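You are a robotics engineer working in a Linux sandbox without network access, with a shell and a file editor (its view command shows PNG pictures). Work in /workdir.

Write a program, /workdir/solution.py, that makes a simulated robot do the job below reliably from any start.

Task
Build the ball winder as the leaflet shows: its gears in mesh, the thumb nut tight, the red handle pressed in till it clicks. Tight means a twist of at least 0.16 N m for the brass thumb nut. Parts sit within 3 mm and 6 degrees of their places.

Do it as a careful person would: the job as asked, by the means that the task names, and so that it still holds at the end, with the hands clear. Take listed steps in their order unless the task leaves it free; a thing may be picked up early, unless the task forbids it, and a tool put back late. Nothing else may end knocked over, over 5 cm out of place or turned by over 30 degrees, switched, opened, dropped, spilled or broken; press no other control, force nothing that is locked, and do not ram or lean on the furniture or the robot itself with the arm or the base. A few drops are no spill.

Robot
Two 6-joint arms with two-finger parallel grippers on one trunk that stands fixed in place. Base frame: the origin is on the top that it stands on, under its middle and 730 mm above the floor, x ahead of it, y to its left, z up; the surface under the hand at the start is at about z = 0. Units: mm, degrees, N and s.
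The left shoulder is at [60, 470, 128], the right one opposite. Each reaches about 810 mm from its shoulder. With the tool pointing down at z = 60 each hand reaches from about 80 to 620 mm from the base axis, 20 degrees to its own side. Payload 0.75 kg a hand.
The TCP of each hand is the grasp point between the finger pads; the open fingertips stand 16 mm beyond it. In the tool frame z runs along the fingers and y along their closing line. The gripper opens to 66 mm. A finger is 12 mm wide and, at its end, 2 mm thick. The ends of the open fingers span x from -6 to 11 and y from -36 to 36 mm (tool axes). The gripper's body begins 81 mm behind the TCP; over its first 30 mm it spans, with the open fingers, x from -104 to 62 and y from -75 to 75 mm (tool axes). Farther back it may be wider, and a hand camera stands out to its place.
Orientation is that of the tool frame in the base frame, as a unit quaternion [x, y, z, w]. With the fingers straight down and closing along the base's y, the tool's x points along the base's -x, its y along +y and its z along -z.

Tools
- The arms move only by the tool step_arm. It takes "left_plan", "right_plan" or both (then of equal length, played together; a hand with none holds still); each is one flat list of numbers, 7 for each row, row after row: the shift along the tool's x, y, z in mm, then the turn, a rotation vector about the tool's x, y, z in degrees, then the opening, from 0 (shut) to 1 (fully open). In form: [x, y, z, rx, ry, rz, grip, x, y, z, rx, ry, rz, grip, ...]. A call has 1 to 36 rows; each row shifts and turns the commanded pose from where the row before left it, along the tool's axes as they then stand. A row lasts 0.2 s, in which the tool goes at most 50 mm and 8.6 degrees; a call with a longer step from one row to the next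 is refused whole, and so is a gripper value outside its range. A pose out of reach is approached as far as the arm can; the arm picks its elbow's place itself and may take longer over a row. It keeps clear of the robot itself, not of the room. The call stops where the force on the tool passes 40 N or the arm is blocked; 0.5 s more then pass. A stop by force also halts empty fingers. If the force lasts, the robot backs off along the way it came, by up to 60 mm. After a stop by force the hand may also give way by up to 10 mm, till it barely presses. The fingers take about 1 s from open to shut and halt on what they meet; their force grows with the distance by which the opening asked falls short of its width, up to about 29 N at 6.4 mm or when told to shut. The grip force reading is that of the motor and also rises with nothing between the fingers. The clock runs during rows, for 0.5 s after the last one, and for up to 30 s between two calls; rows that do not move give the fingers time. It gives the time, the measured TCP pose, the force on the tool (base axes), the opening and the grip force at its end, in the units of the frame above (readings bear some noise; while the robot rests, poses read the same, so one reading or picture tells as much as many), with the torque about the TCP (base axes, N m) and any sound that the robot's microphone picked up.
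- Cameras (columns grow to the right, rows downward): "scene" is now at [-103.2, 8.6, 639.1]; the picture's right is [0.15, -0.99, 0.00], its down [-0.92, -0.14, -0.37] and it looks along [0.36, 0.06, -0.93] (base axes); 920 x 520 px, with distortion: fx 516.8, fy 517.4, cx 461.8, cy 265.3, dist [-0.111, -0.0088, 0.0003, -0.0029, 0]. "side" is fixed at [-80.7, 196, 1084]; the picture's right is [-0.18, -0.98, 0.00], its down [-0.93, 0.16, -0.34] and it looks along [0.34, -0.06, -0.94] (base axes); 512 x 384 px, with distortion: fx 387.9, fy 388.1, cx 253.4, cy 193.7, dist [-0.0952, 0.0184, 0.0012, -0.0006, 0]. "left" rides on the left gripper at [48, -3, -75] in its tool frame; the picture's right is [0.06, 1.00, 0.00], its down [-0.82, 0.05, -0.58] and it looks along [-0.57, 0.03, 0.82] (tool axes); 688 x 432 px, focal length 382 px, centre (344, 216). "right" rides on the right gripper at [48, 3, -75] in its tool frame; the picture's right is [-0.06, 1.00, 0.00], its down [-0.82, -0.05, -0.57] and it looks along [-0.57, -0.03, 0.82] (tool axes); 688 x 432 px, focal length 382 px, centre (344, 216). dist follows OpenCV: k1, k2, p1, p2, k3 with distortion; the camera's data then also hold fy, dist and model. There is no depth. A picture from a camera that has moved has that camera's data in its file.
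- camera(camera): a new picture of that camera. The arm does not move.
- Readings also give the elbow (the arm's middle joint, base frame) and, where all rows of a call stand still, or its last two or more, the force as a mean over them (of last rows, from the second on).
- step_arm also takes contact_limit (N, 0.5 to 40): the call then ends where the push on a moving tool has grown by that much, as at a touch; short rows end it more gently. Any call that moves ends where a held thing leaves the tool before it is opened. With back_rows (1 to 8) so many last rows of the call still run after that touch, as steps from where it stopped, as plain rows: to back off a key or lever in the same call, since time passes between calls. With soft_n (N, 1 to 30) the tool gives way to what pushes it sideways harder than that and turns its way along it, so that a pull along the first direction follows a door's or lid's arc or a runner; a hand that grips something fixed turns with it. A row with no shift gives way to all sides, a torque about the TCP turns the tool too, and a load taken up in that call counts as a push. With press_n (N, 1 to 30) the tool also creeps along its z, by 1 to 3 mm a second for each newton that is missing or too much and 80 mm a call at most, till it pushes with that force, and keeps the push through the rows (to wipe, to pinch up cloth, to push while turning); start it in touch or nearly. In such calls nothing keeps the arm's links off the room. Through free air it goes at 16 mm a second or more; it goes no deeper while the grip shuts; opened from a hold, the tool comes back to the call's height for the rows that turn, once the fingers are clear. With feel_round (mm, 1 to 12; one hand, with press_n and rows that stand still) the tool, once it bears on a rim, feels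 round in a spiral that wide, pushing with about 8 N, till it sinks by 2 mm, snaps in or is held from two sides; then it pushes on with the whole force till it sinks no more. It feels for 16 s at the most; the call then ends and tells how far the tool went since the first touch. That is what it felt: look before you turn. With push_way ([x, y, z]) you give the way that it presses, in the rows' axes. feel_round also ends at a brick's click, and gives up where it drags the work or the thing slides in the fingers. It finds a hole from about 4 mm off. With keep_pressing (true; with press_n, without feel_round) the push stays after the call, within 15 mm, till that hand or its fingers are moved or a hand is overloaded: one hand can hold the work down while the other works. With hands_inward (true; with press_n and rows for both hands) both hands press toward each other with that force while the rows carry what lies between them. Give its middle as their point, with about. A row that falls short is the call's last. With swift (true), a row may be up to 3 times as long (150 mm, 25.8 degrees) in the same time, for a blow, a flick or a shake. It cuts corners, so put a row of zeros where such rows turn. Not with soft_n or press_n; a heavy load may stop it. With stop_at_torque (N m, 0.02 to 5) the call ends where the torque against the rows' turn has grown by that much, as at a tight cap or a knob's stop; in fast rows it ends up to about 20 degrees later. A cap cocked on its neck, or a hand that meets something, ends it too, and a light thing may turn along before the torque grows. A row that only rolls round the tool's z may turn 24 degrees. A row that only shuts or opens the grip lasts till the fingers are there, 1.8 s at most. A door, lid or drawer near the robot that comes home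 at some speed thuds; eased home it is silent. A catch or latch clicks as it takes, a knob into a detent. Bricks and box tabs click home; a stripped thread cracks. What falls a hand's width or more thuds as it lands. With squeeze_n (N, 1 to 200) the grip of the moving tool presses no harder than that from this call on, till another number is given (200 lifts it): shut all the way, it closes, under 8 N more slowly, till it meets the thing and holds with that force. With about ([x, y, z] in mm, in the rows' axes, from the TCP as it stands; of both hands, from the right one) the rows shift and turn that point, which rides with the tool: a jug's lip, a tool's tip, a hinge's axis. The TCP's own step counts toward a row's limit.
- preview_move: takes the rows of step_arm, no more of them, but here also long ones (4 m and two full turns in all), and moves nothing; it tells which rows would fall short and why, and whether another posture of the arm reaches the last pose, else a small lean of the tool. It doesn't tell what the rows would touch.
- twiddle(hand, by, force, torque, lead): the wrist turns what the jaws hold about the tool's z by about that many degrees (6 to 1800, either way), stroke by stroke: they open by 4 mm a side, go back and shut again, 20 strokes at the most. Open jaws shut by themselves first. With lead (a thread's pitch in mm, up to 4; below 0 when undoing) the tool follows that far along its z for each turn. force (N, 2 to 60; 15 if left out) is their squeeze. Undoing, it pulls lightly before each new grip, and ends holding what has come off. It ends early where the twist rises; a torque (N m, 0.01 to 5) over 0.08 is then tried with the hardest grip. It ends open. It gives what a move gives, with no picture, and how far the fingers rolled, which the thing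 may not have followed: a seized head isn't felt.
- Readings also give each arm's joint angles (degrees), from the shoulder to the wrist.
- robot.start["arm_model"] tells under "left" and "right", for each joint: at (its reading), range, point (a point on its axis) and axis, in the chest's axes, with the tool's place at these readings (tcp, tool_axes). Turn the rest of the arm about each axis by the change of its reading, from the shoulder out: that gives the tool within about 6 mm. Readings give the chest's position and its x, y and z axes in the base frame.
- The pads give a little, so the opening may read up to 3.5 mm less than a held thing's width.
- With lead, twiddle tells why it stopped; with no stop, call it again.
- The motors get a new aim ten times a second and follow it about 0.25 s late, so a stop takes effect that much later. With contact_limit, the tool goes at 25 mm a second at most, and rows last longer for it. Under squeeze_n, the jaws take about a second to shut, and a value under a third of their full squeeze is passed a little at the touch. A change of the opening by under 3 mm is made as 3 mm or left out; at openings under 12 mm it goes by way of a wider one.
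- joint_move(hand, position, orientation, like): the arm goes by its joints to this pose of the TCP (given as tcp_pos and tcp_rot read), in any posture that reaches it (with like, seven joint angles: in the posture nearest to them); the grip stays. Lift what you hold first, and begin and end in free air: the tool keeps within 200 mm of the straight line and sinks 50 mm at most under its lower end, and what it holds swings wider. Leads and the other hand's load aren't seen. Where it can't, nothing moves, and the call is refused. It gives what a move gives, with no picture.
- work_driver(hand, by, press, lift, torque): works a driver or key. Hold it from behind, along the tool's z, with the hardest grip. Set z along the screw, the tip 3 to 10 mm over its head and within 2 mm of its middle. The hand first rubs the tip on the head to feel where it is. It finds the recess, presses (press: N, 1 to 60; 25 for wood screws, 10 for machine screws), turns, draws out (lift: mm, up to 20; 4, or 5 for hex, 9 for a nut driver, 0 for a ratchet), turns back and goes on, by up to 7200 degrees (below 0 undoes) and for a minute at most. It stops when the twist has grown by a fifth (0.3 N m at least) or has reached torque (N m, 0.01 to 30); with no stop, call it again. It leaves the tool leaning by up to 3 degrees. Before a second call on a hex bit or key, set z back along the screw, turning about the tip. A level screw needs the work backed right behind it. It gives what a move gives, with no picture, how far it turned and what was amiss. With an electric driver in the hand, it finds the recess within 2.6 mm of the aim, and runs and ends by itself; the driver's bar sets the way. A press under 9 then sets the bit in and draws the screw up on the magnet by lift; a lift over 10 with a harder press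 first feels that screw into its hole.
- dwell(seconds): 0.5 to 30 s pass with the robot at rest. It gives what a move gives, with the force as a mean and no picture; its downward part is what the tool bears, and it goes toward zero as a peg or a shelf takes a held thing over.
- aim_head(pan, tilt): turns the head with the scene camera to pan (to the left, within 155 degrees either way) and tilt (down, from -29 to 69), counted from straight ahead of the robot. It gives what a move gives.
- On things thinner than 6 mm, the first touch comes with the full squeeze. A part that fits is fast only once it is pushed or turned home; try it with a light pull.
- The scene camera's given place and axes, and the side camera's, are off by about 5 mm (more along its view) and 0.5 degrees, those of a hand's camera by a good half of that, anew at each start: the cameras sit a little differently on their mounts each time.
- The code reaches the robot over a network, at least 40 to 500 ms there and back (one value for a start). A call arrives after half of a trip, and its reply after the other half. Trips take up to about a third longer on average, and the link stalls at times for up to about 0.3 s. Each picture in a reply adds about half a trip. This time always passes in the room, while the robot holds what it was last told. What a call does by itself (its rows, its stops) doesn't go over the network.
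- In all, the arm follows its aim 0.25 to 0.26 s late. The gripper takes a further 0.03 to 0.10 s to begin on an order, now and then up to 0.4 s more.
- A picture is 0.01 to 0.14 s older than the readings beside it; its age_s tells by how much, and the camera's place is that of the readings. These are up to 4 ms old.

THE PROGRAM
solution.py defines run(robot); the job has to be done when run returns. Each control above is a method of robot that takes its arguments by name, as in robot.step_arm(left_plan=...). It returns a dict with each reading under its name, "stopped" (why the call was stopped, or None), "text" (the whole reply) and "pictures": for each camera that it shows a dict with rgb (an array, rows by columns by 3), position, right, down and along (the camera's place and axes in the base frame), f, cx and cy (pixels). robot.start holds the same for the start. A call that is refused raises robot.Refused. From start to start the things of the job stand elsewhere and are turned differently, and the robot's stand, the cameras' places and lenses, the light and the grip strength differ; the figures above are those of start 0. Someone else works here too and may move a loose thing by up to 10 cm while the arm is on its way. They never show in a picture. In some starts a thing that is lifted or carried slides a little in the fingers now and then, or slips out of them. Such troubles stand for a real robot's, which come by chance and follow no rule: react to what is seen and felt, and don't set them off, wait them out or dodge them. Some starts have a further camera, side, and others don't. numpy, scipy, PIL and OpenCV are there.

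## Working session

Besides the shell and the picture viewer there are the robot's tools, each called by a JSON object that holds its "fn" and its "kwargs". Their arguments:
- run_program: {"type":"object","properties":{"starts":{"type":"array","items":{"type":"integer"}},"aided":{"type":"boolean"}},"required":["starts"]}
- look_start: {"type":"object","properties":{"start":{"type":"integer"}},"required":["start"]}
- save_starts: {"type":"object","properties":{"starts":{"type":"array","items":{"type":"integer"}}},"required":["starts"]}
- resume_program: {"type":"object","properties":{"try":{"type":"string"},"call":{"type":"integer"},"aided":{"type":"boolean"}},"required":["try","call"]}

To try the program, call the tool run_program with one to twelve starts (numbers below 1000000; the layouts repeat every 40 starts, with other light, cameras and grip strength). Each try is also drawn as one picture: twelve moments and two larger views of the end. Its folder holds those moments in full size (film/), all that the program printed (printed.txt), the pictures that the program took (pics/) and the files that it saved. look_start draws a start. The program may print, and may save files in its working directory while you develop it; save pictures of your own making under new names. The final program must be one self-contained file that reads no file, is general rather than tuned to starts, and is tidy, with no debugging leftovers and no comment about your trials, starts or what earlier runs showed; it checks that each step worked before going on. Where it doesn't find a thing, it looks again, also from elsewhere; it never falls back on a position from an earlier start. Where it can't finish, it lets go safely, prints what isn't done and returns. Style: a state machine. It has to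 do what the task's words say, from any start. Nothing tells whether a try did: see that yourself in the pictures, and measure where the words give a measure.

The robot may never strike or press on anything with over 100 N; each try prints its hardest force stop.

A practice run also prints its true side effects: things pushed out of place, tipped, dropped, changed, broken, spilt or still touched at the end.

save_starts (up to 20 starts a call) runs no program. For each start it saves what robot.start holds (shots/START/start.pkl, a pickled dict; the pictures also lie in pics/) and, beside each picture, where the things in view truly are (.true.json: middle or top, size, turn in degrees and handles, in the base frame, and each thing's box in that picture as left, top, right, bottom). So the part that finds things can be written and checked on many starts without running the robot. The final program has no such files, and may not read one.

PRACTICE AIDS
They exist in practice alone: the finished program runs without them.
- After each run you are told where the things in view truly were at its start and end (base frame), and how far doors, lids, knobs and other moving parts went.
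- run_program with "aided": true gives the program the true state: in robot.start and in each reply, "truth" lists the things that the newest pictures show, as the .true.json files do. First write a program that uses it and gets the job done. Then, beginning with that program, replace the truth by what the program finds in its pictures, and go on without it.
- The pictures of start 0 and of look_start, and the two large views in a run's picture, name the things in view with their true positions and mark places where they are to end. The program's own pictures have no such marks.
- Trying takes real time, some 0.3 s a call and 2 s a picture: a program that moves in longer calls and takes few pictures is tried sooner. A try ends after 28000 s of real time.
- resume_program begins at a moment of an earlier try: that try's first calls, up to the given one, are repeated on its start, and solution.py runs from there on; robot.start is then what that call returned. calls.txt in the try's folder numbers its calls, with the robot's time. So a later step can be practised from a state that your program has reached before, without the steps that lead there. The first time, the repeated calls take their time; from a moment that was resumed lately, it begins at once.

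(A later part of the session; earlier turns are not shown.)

```bash
cd /workdir && cat src/h_plans.py
```

```text
# ---------------------------------------------------------------- planning grasps and seats

# The fingers close on a part at height z of its axis, which then lies at (x, 0, depth) in the tool's frame.
# The hand leans on a peg so that its camera sees the peg's foot.
Hold = namedtuple("Hold", "z x depth width lean", defaults=[0])
TOP_HOLDS = {GEAR: Hold(19, 2, 11, 22), SPINDLE: Hold(108, 2, 0, 40), WHEEL: Hold(23, 2, 8, 28),
             NUT: Hold(9, 0, 11, 26.6), HANDLE: Hold(60, 2, 5, 18.3, -12), GUIDE: Hold(56, 2, 6, 13, -12)}
SIDE_HOLDS = {GEAR: [Hold(6, 3, 12.5, 54)], NUT: [Hold(8, 3, 13, 26.6)], WHEEL: [],
              SPINDLE: [Hold(62, 2, 3, 36), Hold(6, 3, 11.5, 37)],
              HANDLE: [Hold(25, 3, 11.5, 12), Hold(18, 3, 11.5, 12.4), Hold(33, 3, 11.5, 11.7), Hold(59, 3, 9, 18.3)],
              GUIDE: [Hold(27, 3, 11.5, 13), Hold(50, 3, 11.5, 13)]}
CLEAR_OPENING, NARROW_OPENING = 20.0, 11.0
# How much wider than a part the fingers come down, how far off its middle, and the cost of that.
STRADDLES = ((CLEAR_OPENING, 0, 0), (NARROW_OPENING, 0, 4.5), (NARROW_OPENING, 3, 10), (NARROW_OPENING, -3, 10))
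# The cost of setting a part down on the way, to take it anew.
RELAY = 40.0

# Where a part's foot ends, and how far above that it first meets its post or hole.
Seat = namedtuple("Seat", "place rise")
SEATS = {GEAR: Seat((0, GEAR_Y, WASHER_TOP), 21.3), SPINDLE: Seat((0, SPINDLE_Y, WASHER_TOP), 51.3),
         WHEEL: Seat((0, WHEEL_Y, WASHER_TOP), 43.8), NUT: Seat((0, WHEEL_Y, 70.2), 11.8),
         HANDLE: Seat((-CRANK_RADIUS, WHEEL_Y, WASHER_TOP + 1.6), 10.5), GUIDE: Seat((0, GUIDE_Y, 21.0), 16.0)}
GUIDE_STAND = frame((105, 245, 11))

Grasp = namedtuple("Grasp", "hand pose hold opening")


def grasp_pose(pose, hold, spin, lean):
    """The tool on a part: lean turns it about its closing line, from along the part's axis."""
    return (pose @ frame(hold.z * UP, (0, 0, spin)) @ frame(turn=(0, hold.lean + lean, 0))
            @ np.diag([-1.0, 1, -1, 1]) @ frame((-hold.x, 0, -hold.depth)))


def tilt_of(tool):
    return angle_between(tool[:3, 2], -UP)


def crowding(poses, width, solids):
    """A cost for each pose of the tool that grows as it comes near the solids, the ground or the backdrop."""
    fingers, body = hand_points(width)

    def least(points, things):
        return gaps(things, np.vstack([carry(pose, points) for pose in poses])).reshape(len(poses), -1).min(1)

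    def short(gap, wanted):
        return np.maximum(wanted - gap, 0)

    nearest = least(fingers, solids)
    return (short(nearest, 6) ** 2 + 20 * short(nearest, 1.5) ** 2 + 8 * short(least(fingers, [BOARD, TABLE]), 1.5) ** 2
            + short(least(body, solids + [BOARD, TABLE]), 20) ** 2 / 8
            + short(least(np.vstack([fingers, body]), [BACKDROP]), 10) / 2)


def strain(hand, poses):
    """A cost for reaching all these poses; infinite if one is out of reach."""
    cost = 0.0
    for pose in poses:
        joints = hand.chain.posture(hand.bench.kit @ pose)
        if joints is None:
            return np.inf
        stretch = max(70 - joints[2], 0) / 4 + max(50 - joints[2], 0) ** 2 / 8
        cost = max(cost, stretch + max(abs(joints[5]) - 120, 0) / 8 + (joints[5] / 90) ** 2)
    return cost


def cheapest(options, extra):
    """The option of least cost and that cost, of (cost, option) pairs; extra(option) adds to each."""
    best, least = None, np.inf
    for cost, option in sorted(options, key=lambda pair: pair[0]):
        if cost >= least:
            break
        cost += extra(option)
        if cost < least:
            best, least = option, cost
    return best, least


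def seat_of(bench, part):
    """The place of a part's foot in the finished winder."""
    if part is HANDLE:
        return carry(bench.poses[WHEEL], (CRANK_RADIUS, 0, 0)) * (1, 1, 0) + SEATS[part].place[2] * UP
    return np.array(SEATS[part].place, float)


def mounts_of(bench, part):
    """The upright poses in which a part may stand on its post or in its hole."""
    if part is HANDLE and WHEEL not in bench.poses:
        return []
    return [shifted(stance, seat_of(bench, part) + height * UP)
            for height in np.arange(0, SEATS[part].rise - 2, 6) for stance in stances(part, [0])]


def is_mounted(bench, part, pose):
    """Whether the part has entered its post or hole."""
    x, y, z = pose[:3, 3] - seat_of(bench, part)
    return np.hypot(x, y) < 4 and -6 < z < SEATS[part].rise - 1 and pose[2, 2] > 0.97


def plan_seat(bench, hand, part, held, step=20):
    """The pose in which a part held like this is best seated, and its cost."""
    seats = [frame(seat_of(bench, part), (0, 0, spin)) for spin in range(0, 360, 180 if part is GUIDE else step)]
    tools = [seat @ inverse(held) for seat in seats]
    solids = [solid for solid in bench.obstacles(but=part) if gaps([solid], seats[0][None, :3, 3] + UP)[0] > 0]
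    costs = crowding(tools, TOP_HOLDS[part].width + CLEAR_OPENING, solids) + tilt_of(tools[0]) ** 2 / 40
    # The camera finds more of the kit's edges when it looks away from the robot.
    costs += [1 + tool[0, 0] for tool in tools]
    if part is GUIDE:
        costs[1] += 15

    def reaching(seat):
        tool = seat @ inverse(held)
        upright = [grasp_pose(seat, TOP_HOLDS[part], bearing(-tool[:3, 0]) - bearing(seat[:3, 0]), 0)] * (part is NUT)
        return strain(hand, [tool, shifted(tool, (SEATS[part].rise + 25) * UP)] + upright)

    return cheapest(zip(costs, seats), reaching)


def seat_costs(bench, part):
    """For each hand, the cost of seating a part that it holds from the top."""
    held = inverse(grasp_pose(np.eye(4), TOP_HOLDS[part], 0, 0))
    return {hand: plan_seat(bench, hand, part, held, 45)[1] for hand in bench.hands}


def grasp_options(part, pose):
    """Tool poses that close across the part's axis and point about down, each with its hold and lean."""
    up = pose[2, :3]
    level = bearing(up) if up[2] < 0.9995 else 0.0
    for spin in (0, 180) if part is GUIDE and up[2] > 0.9 else level + np.arange(0, 360, 15):
        plumb = bearing((up[2], up @ heading(spin)))
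        leans = [(TOP_HOLDS[part], 0.0)]
        leans += [(hold, wrap(plumb + more)) for hold in SIDE_HOLDS[part] for more in (0, 12, -12, 25, -25, 36, -36, 44, -44)
                  if 50 < abs(wrap(plumb + more)) < (180 if hold.z < 10 else 125)]
        if 10 < abs(plumb) < 60:
            leans += [(TOP_HOLDS[part], share * plumb) for share in (0.35, 0.7, 1)]
        for hold, lean in leans:
            tool = grasp_pose(pose, hold, spin, lean)
            if tilt_of(tool) < 45:
                yield tool, hold, lean


def apart(a, b):
    """How unlike two poses are, a degree counting as a millimetre."""
    return np.linalg.norm(twist_of(inverse(a) @ b))


def plan_grasp(bench, part, failed=(), before=None):
    """The best way to take a part with its seat in mind, unlike the failed grasps and like the one before."""
    pose, solids, seating = bench.poses[part], bench.obstacles(but=part), seat_costs(bench, part)
    options = []
    for middle, hold, lean in grasp_options(part, pose):
        for room, side, cost in STRADDLES:
            tool, opening = middle @ frame((0, side, 0)), min(hold.width + room, FULL_OPENING)
            cost += crowding([tool, backed(tool, 25)], opening, solids).max() + tilt_of(tool) ** 2 / 60
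            cost += abs(lean) / 4 if hold is TOP_HOLDS[part] else SIDE_HOLDS[part].index(hold) + 2 * max(abs(lean) - 125, 0)
            cost += sum(max(16 - apart(grasp.pose, tool), 0) for grasp in failed)
            for hand in bench.hands:
                change = 0 if before is None else apart(before.pose, tool) / 4 + 20 * (hand is not before.hand)
                options.append((cost + change, Grasp(hand, tool, hold, opening)))

    def onward(grasp):
        cost, held = strain(grasp.hand, [grasp.pose, backed(grasp.pose, 50)]), inverse(grasp.pose) @ pose
        if cost == np.inf:
            return cost
        if grasp.hold is not TOP_HOLDS[part]:
            return cost + min(seating[bench.other(grasp.hand)] + takeovers(part, held)[0][0], RELAY)
        plain = part is not GUIDE and held[2, 2] < -0.999
        return cost + min(seating[grasp.hand] if plain else plan_seat(bench, grasp.hand, part, held, 45)[1], RELAY)

    grasp, cost = cheapest(options, onward)
    if cost > 200:
        raise Setback(f"there is no way to grasp the {part.name}")
    return grasp


def takeovers(part, held):
    """The other hand's grasps from the top on a part held like this, in the part's frame; the cheapest first."""
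    hold = TOP_HOLDS[part]
    spins = (0, 180) if part is GUIDE else bearing(held[1, :2]) + np.arange(0, 360, 45)
    tools = [grasp_pose(np.eye(4), hold, spin, 0) for spin in spins]
    between = hold.z - carry(inverse(held), (3, 0, 11))[2] if part.height > 50 else -np.inf
    gap = [min(between + 2, *(hand_gap(held @ backed(tool, distance), 40) for distance in (0, 25, 50))) for tool in tools]
    return sorted(((max(26 - least, 0) ** 2 / 4, tool) for least, tool in zip(gap, tools)), key=lambda pair: pair[0])


def plan_meeting(bench, giver):
    """Where in the air the giver should hold its part, and the other hand's grasp on it from the top; or None."""
    part, taker = giver.load, bench.other(giver)
    hold, solids, options = TOP_HOLDS[part], bench.obstacles(), []
    place = carry(inverse(bench.kit), (215, 0, 0)) + (0, -15, 165 + part.radius)
    grasps = [(cost, tool) for cost, tool in takeovers(part, giver.held) if cost < 30]
    for way in np.sign(taker.chain.points[0, 1]) * 90 + np.array([0, 25, -25, 50, -50]):
        for tilt in (45, 30, 60):
            for spin in range(0, 360, 20):
                pose = frame(place, way * UP) @ frame(turn=(0, tilt, 0)) @ frame(-hold.z / 2 * UP, spin * UP)
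                offer = pose @ inverse(giver.held)
                if tilt_of(offer) < 70:
                    options += [(cost + (tilt_of(offer) ** 2 + tilt ** 2) / 200, (offer, pose @ tool)) for cost, tool in grasps]
    meeting, _ = cheapest(options, lambda pair: crowding(pair, 40, solids).sum() + strain(giver, [pair[0], backed(pair[0], 60)])
                          + strain(taker, [pair[1], backed(pair[1], 70)]))
    return meeting and (meeting[0], Grasp(taker, meeting[1], hold, hold.width + CLEAR_OPENING + 6))


def plan_rest(bench, hand):
    """The tool's pose that sets its load down on a free place of the mat, turned towards standing or lying."""
    part, solids, options = hand.load, bench.obstacles(), []
    plumb = hand_pose((0, 0, 0), 0)
    axis = (plumb @ hand.held)[:3, 2]
    needed = turn_of(swing(axis, UP if axis[2] > 0.5 or part.height < 50 else axis * (1, 1, 0)))
    middle = carry(inverse(bench.kit), (0, 0, 0))[1]
    for tilt in np.unique(np.minimum((20, 30, 37, 45), np.linalg.norm(needed))):
        tool = frame(turn=tilt * unit(needed)) @ plumb
        for x, y, yaw in product((95, 110, 125), range(-200, 201, 25), range(0, 360, 45)):
            pose = frame(turn=yaw * UP) @ tool @ hand.held
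            pose = part.resting(shifted(pose, (x, middle + y, 0) - carry(pose, part.middle)))
            hull = carry(pose, part.hull)
            room = min(gaps(solids, hull).min(), gaps([TABLE], hull).min() + 200 * (np.ptp(ground(hull)) == 0))
            options.append((max(30 - room, 0) ** 2 / 8 + abs(y) / 5 - 2 * tilt, pose @ inverse(hand.held)))
    width = hand.width + CLEAR_OPENING
    tool, _ = cheapest(options, lambda pose: crowding([pose], width, solids)[0] + strain(hand, [pose, backed(pose, 50)]))
    if tool is None:
        raise Setback(f"there is no place to set the {part.name} down")
    return tool


def views_of(bench, place):
    """Hands and poses from which their cameras see a place from near by; the nearer hand first."""
    points, solids = np.vstack(hand_points(FULL_OPENING)), bench.obstacles()
    for hand in sorted(bench.hands, key=lambda hand: np.linalg.norm(hand.shoulder - place)):
        for turn in (0, 70, -70):
            yaw = bearing(place - hand.shoulder) + turn
            views = [hand_pose(place * (1, 1, 0) - 10 * heading(yaw) + level * UP, yaw) for level in (130, 165, 200)]
            clear = [view for view in views if gaps(solids + [BACKDROP], carry(view, points)).min() > 22]
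            yield from [(hand, view) for view in clear if hand.joints_for(view) is not None][:1]


def roll_range(bench, hand):
    """The least and the most that the tool can be rolled, within the wrist's range and clear of things."""
    solids = [solid for solid in bench.obstacles() if gaps([solid], carry(hand.pose, [20 * UP]))[0] > 15]
    ends = []
    for sense in (-1, 1):
        angles = sense * np.arange(0, 330, 10)
        costs = crowding([hand.pose @ frame(turn=angle * UP) for angle in angles], hand.width + 12, solids)
        free = ((np.abs(hand.rolled + angles) < 160) & (costs < max(6, costs[0] + 3)))[1:]
        ends.append(hand.rolled + angles[np.argmin(np.r_[free, False])])
    return ends
```

```bash
cd /workdir && sed -n 1,290p src/i_job.py
```

```text
# ---------------------------------------------------------------- the job

HEAD_VIEWS = ((0, 67), (14, 62), (-14, 62))
MOST_SETBACKS, MOST_GRASPS = 9, 16
# The turns at which a gear is tried, which together span more than one of its teeth.
MESH_TURNS = {GEAR: (0, 0), SPINDLE: np.arange(-20, 25, 4), WHEEL: (0, 1.5, -1.5, 3, -3, 4.5, -4.5, 6)}
MESHED_BELOW = 6.5
# Where a part's foot may truly be, round the place at which it seems to be.
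MISSES = np.mgrid[-6:6.1:0.5, -6:6.1:0.5, :1].reshape(3, -1).T


class Job:
    """The state machine: each state is a method that does one step and returns the next state."""

    def __init__(self, robot):
        self.bench = Bench(robot)
        self.todo = list(PARTS)
        self.setbacks = self.grasps = self.lag = 0
        self.calibrated, self.failed, self.touches = [], [], []
        self.grasp = self.seat = self.nut_height = self.stroke = None

    @property
    def part(self):
        return self.todo[0]

    @property
    def hand(self):
        return self.grasp.hand

    @property
    def height(self):
        """How far the held part's foot is above its seat."""
        return (self.hand.pose @ self.hand.held)[2, 3] - self.seat[2, 3]

    @property
    def clicked(self):
        return "snap" in self.bench.heard or "click" in self.bench.heard

    def run(self, state=None):
        state = state or self.find_winder
        while state:
            try:
                state = state()
            except Setback as setback:
                print(f"Setback: {setback}.")
                self.setbacks += 1
                state = self.recover if self.setbacks <= MOST_SETBACKS and self.bench.placed else self.give_up

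    # -- finding out where things are

    def find_winder(self):
        bench = self.bench
        for hand in bench.hands:
            x, _, z = hand.read[:3, 3]
            hand.glide(shifted(hand.read, (min(240 - x, 0), 0, max(250 - z, 0))), bench.parking(hand))
        for pan, tilt in HEAD_VIEWS:
            bench.call("aim_head", pan=pan, tilt=tilt)
            kit = find_kit(Shot(bench.picture("scene")))
            if kit is not None:
                bench.kit, bench.placed = kit, True
                return self.survey
        raise Setback("the winder's base does not show")

    def survey(self):
        """Looks from the head for all the parts that are still to be fitted."""
        bench = self.bench
        for hand in bench.hands:
            bench.park(hand)
        for part in self.todo:
            bench.poses.pop(part, None)
        for pan, tilt in HEAD_VIEWS:
            shot = bench.overview(pan, tilt)
            grey = None if shot is None else mat_grey(shot, FIXTURES + bench.standing())
            if grey is not None:
                for part in self.todo:
                    if part not in bench.poses:
                        self.locate(part, shot, grey)
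            if self.part in bench.poses:
                return self.search if self.setbacks else self.choose
        return self.search

    def locate(self, part, shot, grey, near=None, least=0.4):
        """Notes where a part is if the picture shows it this well, and tells whether it does."""
        bench = self.bench
        mounts = [bench.board @ GUIDE_STAND] * (part is GUIDE) + mounts_of(bench, part) * (part is self.part and self.grasps > 0)
        seen = find_part(part, shot, grey, FIXTURES + bench.standing(but=part), near, mounts)
        if seen.quality > least:
            bench.poses[part] = seen.pose
        return seen.quality > least

    def search(self):
        """Looks for the next part with the hands' cameras: where it seemed to be, then all over the board."""
        bench, part = self.bench, self.part
        near = carry(bench.poses[part], part.middle) if part in bench.poses else None
        views = [] if near is None else list(views_of(bench, near))[:3]
        views = views[self.setbacks % 2:] + views[:self.setbacks % 2]
        for y in (230, 80, -80, -230):
            views += [next(views_of(bench, np.array([x, y, 0.0])), None) for x in (-30, 70, 170)]
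        for hand, view in filter(None, views):
            bench.park(bench.other(hand))
            self.calibrate(hand)
            hand.opening = FULL_OPENING
            bench.travel(hand, view)
            shot = hand.look()
            if self.locate(part, shot, hand.grey, near, 0.45):
                return self.choose
        raise Setback(f"the {part.name} is nowhere to be seen")

    def choose(self):
        """Picks the hand and the grasp for the next part."""
        self.grasps += 1
        if self.grasps > MOST_GRASPS:
            return self.give_up
        bench, part = self.bench, self.part
        self.grasp = plan_grasp(bench, part, self.failed)
        bench.park(bench.other(self.hand))
        self.calibrate(self.hand)
        return self.approach

    def calibrate(self, hand):
        """Teaches a hand, from three views of the base, where it and its camera truly are."""
        if hand in self.calibrated:
            return
        level, mounts = 165 if SPINDLE in self.todo else 190, []
        hand.opening = FULL_OPENING
        for x, y, yaw in ((0, 75, -80), (0, 30, -10), (20, 10, -140)):
            self.bench.travel(hand, hand_pose((x, hand.sense * y, level), hand.sense * yaw))
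            if not mounts or mounts[-1].quality < 0.5:
                mounts.append(hand.find_mount())
                hand.mount = max(mounts, key=lambda sighting: sighting.quality).pose
            hand.look()
        self.calibrated.append(hand)

    def inspect(self, hand, part):
        """Looks at a fitted part from near by, to know how its teeth, its hole or its loop stand."""
        bench, level = self.bench, 175 if hand.load else 150
        if part is GEAR:
            views = [hand_pose((0, WHEEL_Y + 10, 125), 90), hand_pose((0, WHEEL_Y + 35, 125), 90, 15)]
        elif part is WHEEL:
            views = [hand_pose((0, WHEEL_Y, level) - 32 * heading(yaw), yaw) for yaw in (-90 * hand.sense, 0, -150 * hand.sense)]
        else:
            views = [hand_pose((0, GUIDE_Y, 125) + 18 * heading(yaw), yaw, -15) for yaw in (0, 90)]
        if part is not GUIDE and not hand.load:
            hand.opening = FULL_OPENING
        for view in views:
            if hand.joints_for(view) is None:
                continue
            bench.travel(hand, view)
            shot, solids, mounts = hand.look(), bench.standing(but=part) + bench.loads() + POSTS, mounts_of(bench, part)
            if part is GUIDE:
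                seen = match_loop(mounts[0], shot, solids + FIXTURES)
            else:
                seen = match_near(part, mounts[:3], shot, solids, 2, (0.7, 0.7, 0.5, 0.5, 0.5, 8))
            if part is WHEEL and seen.quality > 0.35:
                seen = find_crank_hole(seen.pose, shot, solids)
            if seen.quality > 0.25:
                bench.poses[part] = seen.pose
                return True
        return False

    # -- taking a part

    def approach(self):
        """Comes down over the part in two steps, looking at it at each."""
        bench, hand, part = self.bench, self.hand, self.part
        for distance in (55, 22):
            hand.opening, before = self.grasp.opening, self.grasp
            if distance > 22:
                bench.travel(hand, backed(before.pose, distance))
            else:
                hand.glide(backed(before.pose, distance))
                hand.settle(backed(before.pose, distance), across=2, along=4, tries=2)
            shot, pose = hand.look(), bench.poses[part]
            seen = match_lying(part, pose, shot, FIXTURES + bench.standing(but=part))
            bench.poses[part] = seen.pose
            found = seen.quality > (0.25 if part is GUIDE and is_mounted(bench, part, pose) else 0.55)
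            found = found or self.locate(part, shot, hand.grey, pose[:3, 3], max(seen.quality, 0.4))
            if not found and seen.quality < 0.4:
                raise Setback(f"the {part.name} is not where it was")
            self.grasp = plan_grasp(bench, part, self.failed, before)
            change = twist_of(inverse(before.pose) @ self.grasp.pose)
            if self.hand is not hand or np.linalg.norm(change[:3]) > distance / 2 or np.linalg.norm(change[3:]) > distance:
                hand.back_off(max(55 - distance, 10))
                return self.choose
        return self.take

    def take(self):
        bench, hand, part = self.bench, self.hand, self.part
        hand.opening = self.grasp.opening
        self.failed.append(self.grasp)
        hand.glide(backed(self.grasp.pose, 22))
        if hand.glide(self.grasp.pose, step=8):
            raise Setback(f"the fingers met something at the {part.name}")
        hand.settle(self.grasp.pose, across=1.2, along=1.6)
        pose = bench.poses[part]
        self.close(self.grasp, pose)
        del bench.poses[part]
        if is_mounted(bench, part, pose):
            self.failed.pop()
            spin = bearing(pose[:3, 0])
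            self.seat = frame(seat_of(bench, part), (spin - wrap(spin, 180) * (part is GUIDE)) * UP)
            return self.fitting
        hand.glide(shifted(hand.pose, 30 * UP), step=12)
        self.check_load(hand)
        self.failed.pop()
        return self.route

    def close(self, grasp, pose):
        hand = grasp.hand
        hand.open(0)
        if not 0.92 * grasp.hold.width - 4 < hand.width < grasp.hold.width + 3:
            raise Setback(f"the fingers missed the {self.part.name}")
        hand.load, hand.held = self.part, inverse(hand.pose) @ pose
        hand.held[1, 3] -= carry(hand.held, grasp.hold.z * UP)[1]

    def pivoted(self, held, angle):
        """A part's pose in the fingers after it has turned about the line on which they pinch it."""
        pinch = carry(held, self.grasp.hold.z * UP)
        return frame(pinch, (0, angle, 0)) @ shifted(held, -pinch)

    def check_load(self, hand):
        """Measures how the part lies in the fingers, in which it may have slid or turned."""
        part = hand.load
        if not hand.holds:
            raise Setback(f"the {part.name} slipped out")
        shot = hand.look()
        pivots = [self.pivoted(hand.held, angle) for angle in (0, -50, -25, -12, 12, 25, 50)]
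        turned = [hand.pose @ held @ frame(turn=spin * UP) for held in pivots for spin in part.spins][1:]
        seen = match_again(part.body, hand.pose @ hand.held, turned, shot, FIXTURES + self.bench.standing(), 6,
                           (2, 0.7, 2, 1.5, 4, 4), hand.pose[:3, :3])
        held = inverse(hand.pose) @ seen.pose
        # The guide's plain shaft shows less well in the fingers than it did before they closed.
        telling = part is not GUIDE or self.setbacks or np.linalg.norm((held - hand.held)[:3, 3]) > 3.5
        if seen.quality > 0.3 and telling:
            hand.held = held
        elif part is not GUIDE and self.grasp.hold is TOP_HOLDS[part]:
            raise Setback(f"the {part.name} does not show in the fingers")
        return shot

    def route(self):
        """Decides whether the held part goes to its seat, to the other hand or back on the mat."""
        bench, hand, part = self.bench, self.hand, self.part
        if self.grasp.hold is not TOP_HOLDS[part]:
            passes = takeovers(part, hand.held)[0][0] < 30 and seat_costs(bench, part)[bench.other(hand)] < RELAY
            return self.hand_over if passes else self.set_down
        self.seat, cost = plan_seat(bench, hand, part, hand.held)
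        self.touches = []
        return self.aiming if cost < RELAY else self.set_down

    def hand_over(self):
        """Passes a part that is held by its side to the other hand, which takes it from the top."""
        bench, giver, part = self.bench, self.hand, self.part
        meeting = plan_meeting(bench, giver)
        if meeting is None:
            return self.set_down
        offer, grasp = meeting
        taker, seen_as = grasp.hand, inverse(offer @ giver.held) @ grasp.pose
        self.calibrate(taker)
        bench.park(taker)
        bench.travel(giver, offer)
        self.check_load(giver)
        pose, taker.opening = giver.pose @ giver.held, grasp.opening
        bench.travel(taker, backed(pose @ seen_as, 70))
        for distance in (45, 22):
            taker.glide(backed(pose @ seen_as, distance))
            taker.settle(backed(pose @ seen_as, distance), across=2, along=4, tries=2)
            seen = match_again(part, pose, [], taker.look(), bench.beside(taker), 12, (4, 4, 4, 3, 3, 3))
            pose = seen.pose if seen.quality > 0.35 else pose
        if seen.quality <= 0.35 or not giver.holds:
            raise Setback(f"the {taker.side} hand does not see the {part.name}")
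        taker.glide(pose @ seen_as, step=8)
        taker.settle(pose @ seen_as, across=1.0, along=2)
        self.close(grasp, pose)
        self.grasp, giver.load = grasp, None
        giver.open(giver.width + CLEAR_OPENING + 6)
        giver.back_off(60)
        giver.glide(shifted(giver.pose, (0, 70 * giver.sense, 0)))
        bench.park(giver)
        self.check_load(taker)
        return self.route

    def set_down(self):
        bench, hand = self.bench, self.hand
        tool = plan_rest(bench, hand)
        bench.travel(hand, shifted(tool, 25 * UP))
        hand.glide(shifted(tool, -UP), step=8)
        hand.settle(shifted(tool, -UP), across=3, along=2, tries=2)
        self.let_go()
        return self.survey
```

```bash
cd /workdir && sed -n 290,550p src/i_job.py
```

```text
    def let_go(self):
        hand, part = self.hand, self.part
        self.bench.poses[part], hand.load = hand.pose @ hand.held, None
        hand.release(CLEAR_OPENING)
        hand.back_off(45)

    # -- fitting a part

    @property
    def aiming(self):
        return self.sight if self.part in PEGS else self.align

    @property
    def fitting(self):
        return {NUT: self.screw, HANDLE: self.press, GUIDE: self.press}.get(self.part, self.lower)

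    def tool_at(self, height, turn=0.0):
        return self.seat @ frame(height * UP, turn * UP) @ inverse(self.hand.held)

    def move_to(self, height, turn=0.0, step=4.0):
        """Sends the part to a height over its seat. The arm is soft: the more it lags, the harder it presses."""
        self.hand.glide(self.tool_at(height, turn), step=step)
        self.lag += self.height - height

    def sink(self, height, turn=0.0):
        """Lowers the part in small steps to a height, unless it is held up before."""
        while self.height > height and self.lag < 4.5:
            self.move_to(self.height - 3, turn, 1.5)

    def hover(self, height, turn=0.0):
        """Takes the push off the part and brings it to a height."""
        self.move_to(height + max(self.lag, 0), turn, 7)
        self.lag = 0

    def align(self):
        """Brings a gear or the nut over its post."""
        bench, hand, rise = self.bench, self.hand, SEATS[self.part].rise
        if self.part is WHEEL:
            self.seat = meshed(self.seat, bench.poses[GEAR])
        bench.travel(hand, self.tool_at(rise + 22))
        self.check_load(hand)
        hand.glide(self.tool_at(rise + 12), step=8)
        self.check_load(hand)
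        return self.enter

    def sight(self):
        """Holds a peg beside its hole, where one picture shows them both."""
        bench, hand = self.bench, self.hand
        for height in (12, 9):
            views = [self.tool_at(SEATS[self.part].rise + height) @ frame((0, side, 0)) for side in (16, -16)]
            view = max(views, key=lambda view: gaps(bench.standing(), carry(view @ hand.held, [25 * UP]))[0])
            bench.travel(hand, shifted(view, 6 * UP))
            hand.glide(view, step=8)
            shot = self.check_load(hand)
            if self.part is GUIDE or self.follow_hole(shot):
                return self.enter
        self.inspect(hand, WHEEL)
        raise Setback("the handle's hole is not where it was")

    def follow_hole(self, shot):
        """Keeps the handle's seat on its hole, which turns with the wheel; tells whether that shows near by."""
        bench = self.bench
        pose, solids = bench.poses[WHEEL], bench.standing(but=WHEEL) + bench.loads()
        guesses = [pose @ frame(turn=angle * UP) for angle in (0, -4, 4)]
        seen = find_crank_hole(match_near(WHEEL, guesses, shot, solids, 2, (1, 1, 0.5, 0.5, 0.5, 4)).pose, shot, solids)
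        if seen.quality > 0:
            bench.poses[WHEEL] = seen.pose
            self.seat[:3, 3] = seat_of(bench, HANDLE)
        return seen.quality > 0 and angle_between(seen.pose[:3, 0], pose[:3, 0]) < 18

    def enter(self):
        """Starts the part on its post or in its hole by a light touch, at the likeliest place that is left."""
        hand, part, held, rise = self.hand, self.part, self.hand.held, SEATS[self.part].rise
        odds = np.exp(-np.linalg.norm(MISSES @ held[:2, :3].T / (1.6, 1.1), axis=1))
        for touch in self.touches:
            odds *= 1 - 0.8 * np.exp(-(np.linalg.norm(MISSES + touch, axis=1) / 1.7) ** 4)
        hand.held = held @ frame(MISSES[np.argmax(odds)])
        self.bench.heard, self.lag = "", 0
        self.hover(rise + 7)
        self.sink(rise - 4.5)
        if self.height > rise - 3 and hand.holds:
            self.touches.append((inverse(self.seat) @ hand.pose @ held)[:3, 3] * (1, 1, 0))
            self.hover(rise + 10)
            hand.held = held
            if len(self.touches) < 6 + 2 * self.setbacks:
                return self.aiming
        elif part not in PEGS:
            self.check_load(hand)
        if not hand.holds or self.height > rise - 2 or not is_mounted(self.bench, part, hand.pose @ hand.held):
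            raise Setback(f"the {part.name} does not go in")
        return self.fitting

    def lower(self):
        """Lets a gear down its post; where its teeth land on its neighbour's, it is lifted and turned a little."""
        self.lag = 0
        for turn in MESH_TURNS[self.part]:
            self.hover(min(self.height, WHEEL_FACE + 2), turn)
            self.sink(3, turn)
            for wiggle in (2.5, -2.5):
                if self.height > MESHED_BELOW:
                    self.move_to(self.height, turn + wiggle)
                    self.sink(3, turn + wiggle)
            if self.height < MESHED_BELOW:
                break
            self.hover(WHEEL_FACE + 3, turn)
        else:
            raise Setback(f"the {self.part.name} does not mesh")
        if self.height > 0:
            self.move_to(-1, turn)
        self.check_load(self.hand)
        if self.height > 4:
            raise Setback(f"the {self.part.name} does not go down its post")
        return self.release

    def screw(self):
        """Runs the nut down, stroke by stroke, until it bears."""
        hand, self.nut_height = self.hand, self.height
        if tilt_of(hand.pose) > 4 or np.linalg.norm(hand.held[:2, 3]) > 2.5:
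            self.regrip(hand.rolled)
        self.stroke = roll_range(self.bench, hand)
        for count in range(20):
            angle = self.stroke[1] - hand.rolled
            stopped = hand.roll(angle, 8 if self.nut_height < 3.5 else 20, stop_at_torque=0.12)
            bears = stopped or hand.value("torque")[2] > 0.17
            self.regrip(self.stroke[0], None if bears or count % 2 == 0 else angle)
            if bears and self.nut_height < 3.5:
                return self.tighten
        raise Setback("the thumb nut does not run down")

    def regrip(self, rolled, turned=None):
        """Lets the nut go, rolls the hand back and takes it again: as much lower as it was turned, or where it shows."""
        bench, hand = self.bench, self.hand
        hand.load = None
        hand.open(self.grasp.hold.width + 12)
        hand.roll(rolled - hand.rolled, 22)
        if turned is None:
            pose = shifted(self.seat, self.nut_height * UP)
            seen = match_again(NUT, pose, [], hand.look(), FIXTURES + bench.standing(), 4, (0.5, 0.5, 3, 1, 1, 1))
            if seen.quality < 0.25:
                raise Setback("the thumb nut does not show on its post")
            self.nut_height = seen.pose[2, 3] - self.seat[2, 3]
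        else:
            self.nut_height = max(self.nut_height - NUT_PITCH * turned / 360, 0)
        pose = frame(self.seat[:3, 3] + self.nut_height * UP)
        tool = grasp_pose(pose, self.grasp.hold, bearing(-hand.pose[:3, 0]), 0)
        hand.settle(shifted(tool, -0.5 * UP), across=1.3, along=2, tries=4)
        self.close(self.grasp, pose)

    def tighten(self):
        """Twists the nut in small steps until the wrist feels enough, its own friction allowed for."""
        hand, best = self.hand, 0.0
        for _ in range(4):
            for _ in range(12):
                hand.roll(5, 2.6)
                best = max(best, hand.value("torque")[2])
                if best > TIGHT_TWIST + 0.17:
                    return self.release
            self.regrip(self.stroke[0])
        if best < TIGHT_TWIST + 0.09:
            raise Setback("the thumb nut does not come tight")
        return self.release

    def press(self):
        """Pushes the guide home, or the handle until it clicks."""
        hand, part = self.hand, self.part
        hand.glide(self.tool_at(0), step=4)
        for force in (10, 16, 22, 28, 30):
            if self.clicked or (part is GUIDE and force > 10 and self.height < 1):
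                break
            hand.push(force, 8, push_way=(-hand.pose[2, :3]).tolist())
        hand.push(1, 6)
        if self.height > 4 and not (part is HANDLE and self.clicked):
            raise Setback(f"the {part.name} does not go home")
        if part is HANDLE and not self.clicked and self.setbacks < 5:
            self.let_go()
            raise Setback("the handle did not click")
        return self.release

    def release(self):
        self.let_go()
        return self.verify

    def verify(self):
        """Looks whether the part stayed in its seat, and notes what the next part needs."""
        bench, hand, part = self.bench, self.hand, self.part
        shot, solids, pose = hand.look(), FIXTURES + POSTS + bench.standing(but=part), bench.poses[part]
        seen = match_again(part.body, pose, [shifted(pose, 12 * UP)], shot, solids, 4, (1, 1, 4, 2, 2, 4))
        proud = part is not NUT and seen.pose[2, 3] > self.seat[2, 3] + 6
        if seen.quality < 0.25 or proud or not is_mounted(bench, part, seen.pose):
            raise Setback(f"the {part.name} is not in its seat")
        if part is GUIDE and self.grasps < 8 and self.inspect(hand, GUIDE):
            if abs(wrap(bearing(bench.poses[GUIDE][:3, 0]), 180)) > 3.5:
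                return self.choose
        bench.poses[part] = frame(self.seat[:3, 3], bearing(seen.pose[:3, 0]) * UP)
        del self.todo[0]
        self.setbacks, self.grasps, self.failed = 0, 0, []
        if part in (SPINDLE, NUT):
            self.inspect(hand, GEAR if part is SPINDLE else WHEEL)
        return self.survey if self.todo else self.finish

    # -- setbacks and ends

    def recover(self):
        """Frees the hands; a part that is still held is tried again, or set down to be taken anew."""
        bench = self.bench
        for hand in bench.hands:
            if not hand.holds:
                hand.load = None
                if not bench.parked(hand):
                    hand.open(max(hand.opening, hand.width + NARROW_OPENING))
                    hand.back_off(45)
        if not any(hand.load for hand in bench.hands):
            return self.survey if self.todo else self.finish
        hand, part = self.hand, self.part
        pose = hand.pose @ hand.held
        if part is NUT and is_mounted(bench, part, pose):
            self.let_go()
            return self.survey
        above = pose[:3, 3] - seat_of(bench, part)
        if np.hypot(above[0], above[1]) < 15:
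            hand.glide(shifted(hand.pose, max(SEATS[part].rise + 18 - above[2], 0) * UP), step=8)
        bench.park(bench.other(hand))
        bench.overview(*HEAD_VIEWS[0])
        if self.setbacks % 3 == 0 and not (part in PEGS and self.grasp.hold is TOP_HOLDS[part]):
            return self.set_down
        self.check_load(hand)
        return self.route

    def give_up(self):
        """Puts down what is held, takes the hands away and tells what is left undone."""
        for hand in self.bench.hands:
            with suppress(Setback):
                if hand.holds:
                    self.let_go() if is_mounted(self.bench, self.part, hand.pose @ hand.held) else self.set_down()
            with suppress(Setback):
                hand.open(max(hand.opening, hand.width + NARROW_OPENING))
                self.bench.park(hand)
        print("Not done:", ", ".join(part.name for part in self.todo) or "taking the hands away")

    def finish(self):
        for hand in self.bench.hands:
            self.bench.park(hand)
        print("The ball winder is built.")


def meshed(wheel, gear):
    """The wheel's pose turned by less than half a tooth so that its teeth fall between the gear's."""
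    towards = bearing(gear[:3, 3] - wheel[:3, 3])
    tooth = (bearing(gear[:3, 0]) - towards - 180) * GEAR.teeth / 360
    spin = towards + (0.5 - tooth) * 360 / WHEEL.teeth
    return wheel @ frame(turn=wrap(spin - bearing(wheel[:3, 0]), 360 / WHEEL.teeth) * UP)


def run(robot):
    Job(robot).run()
```

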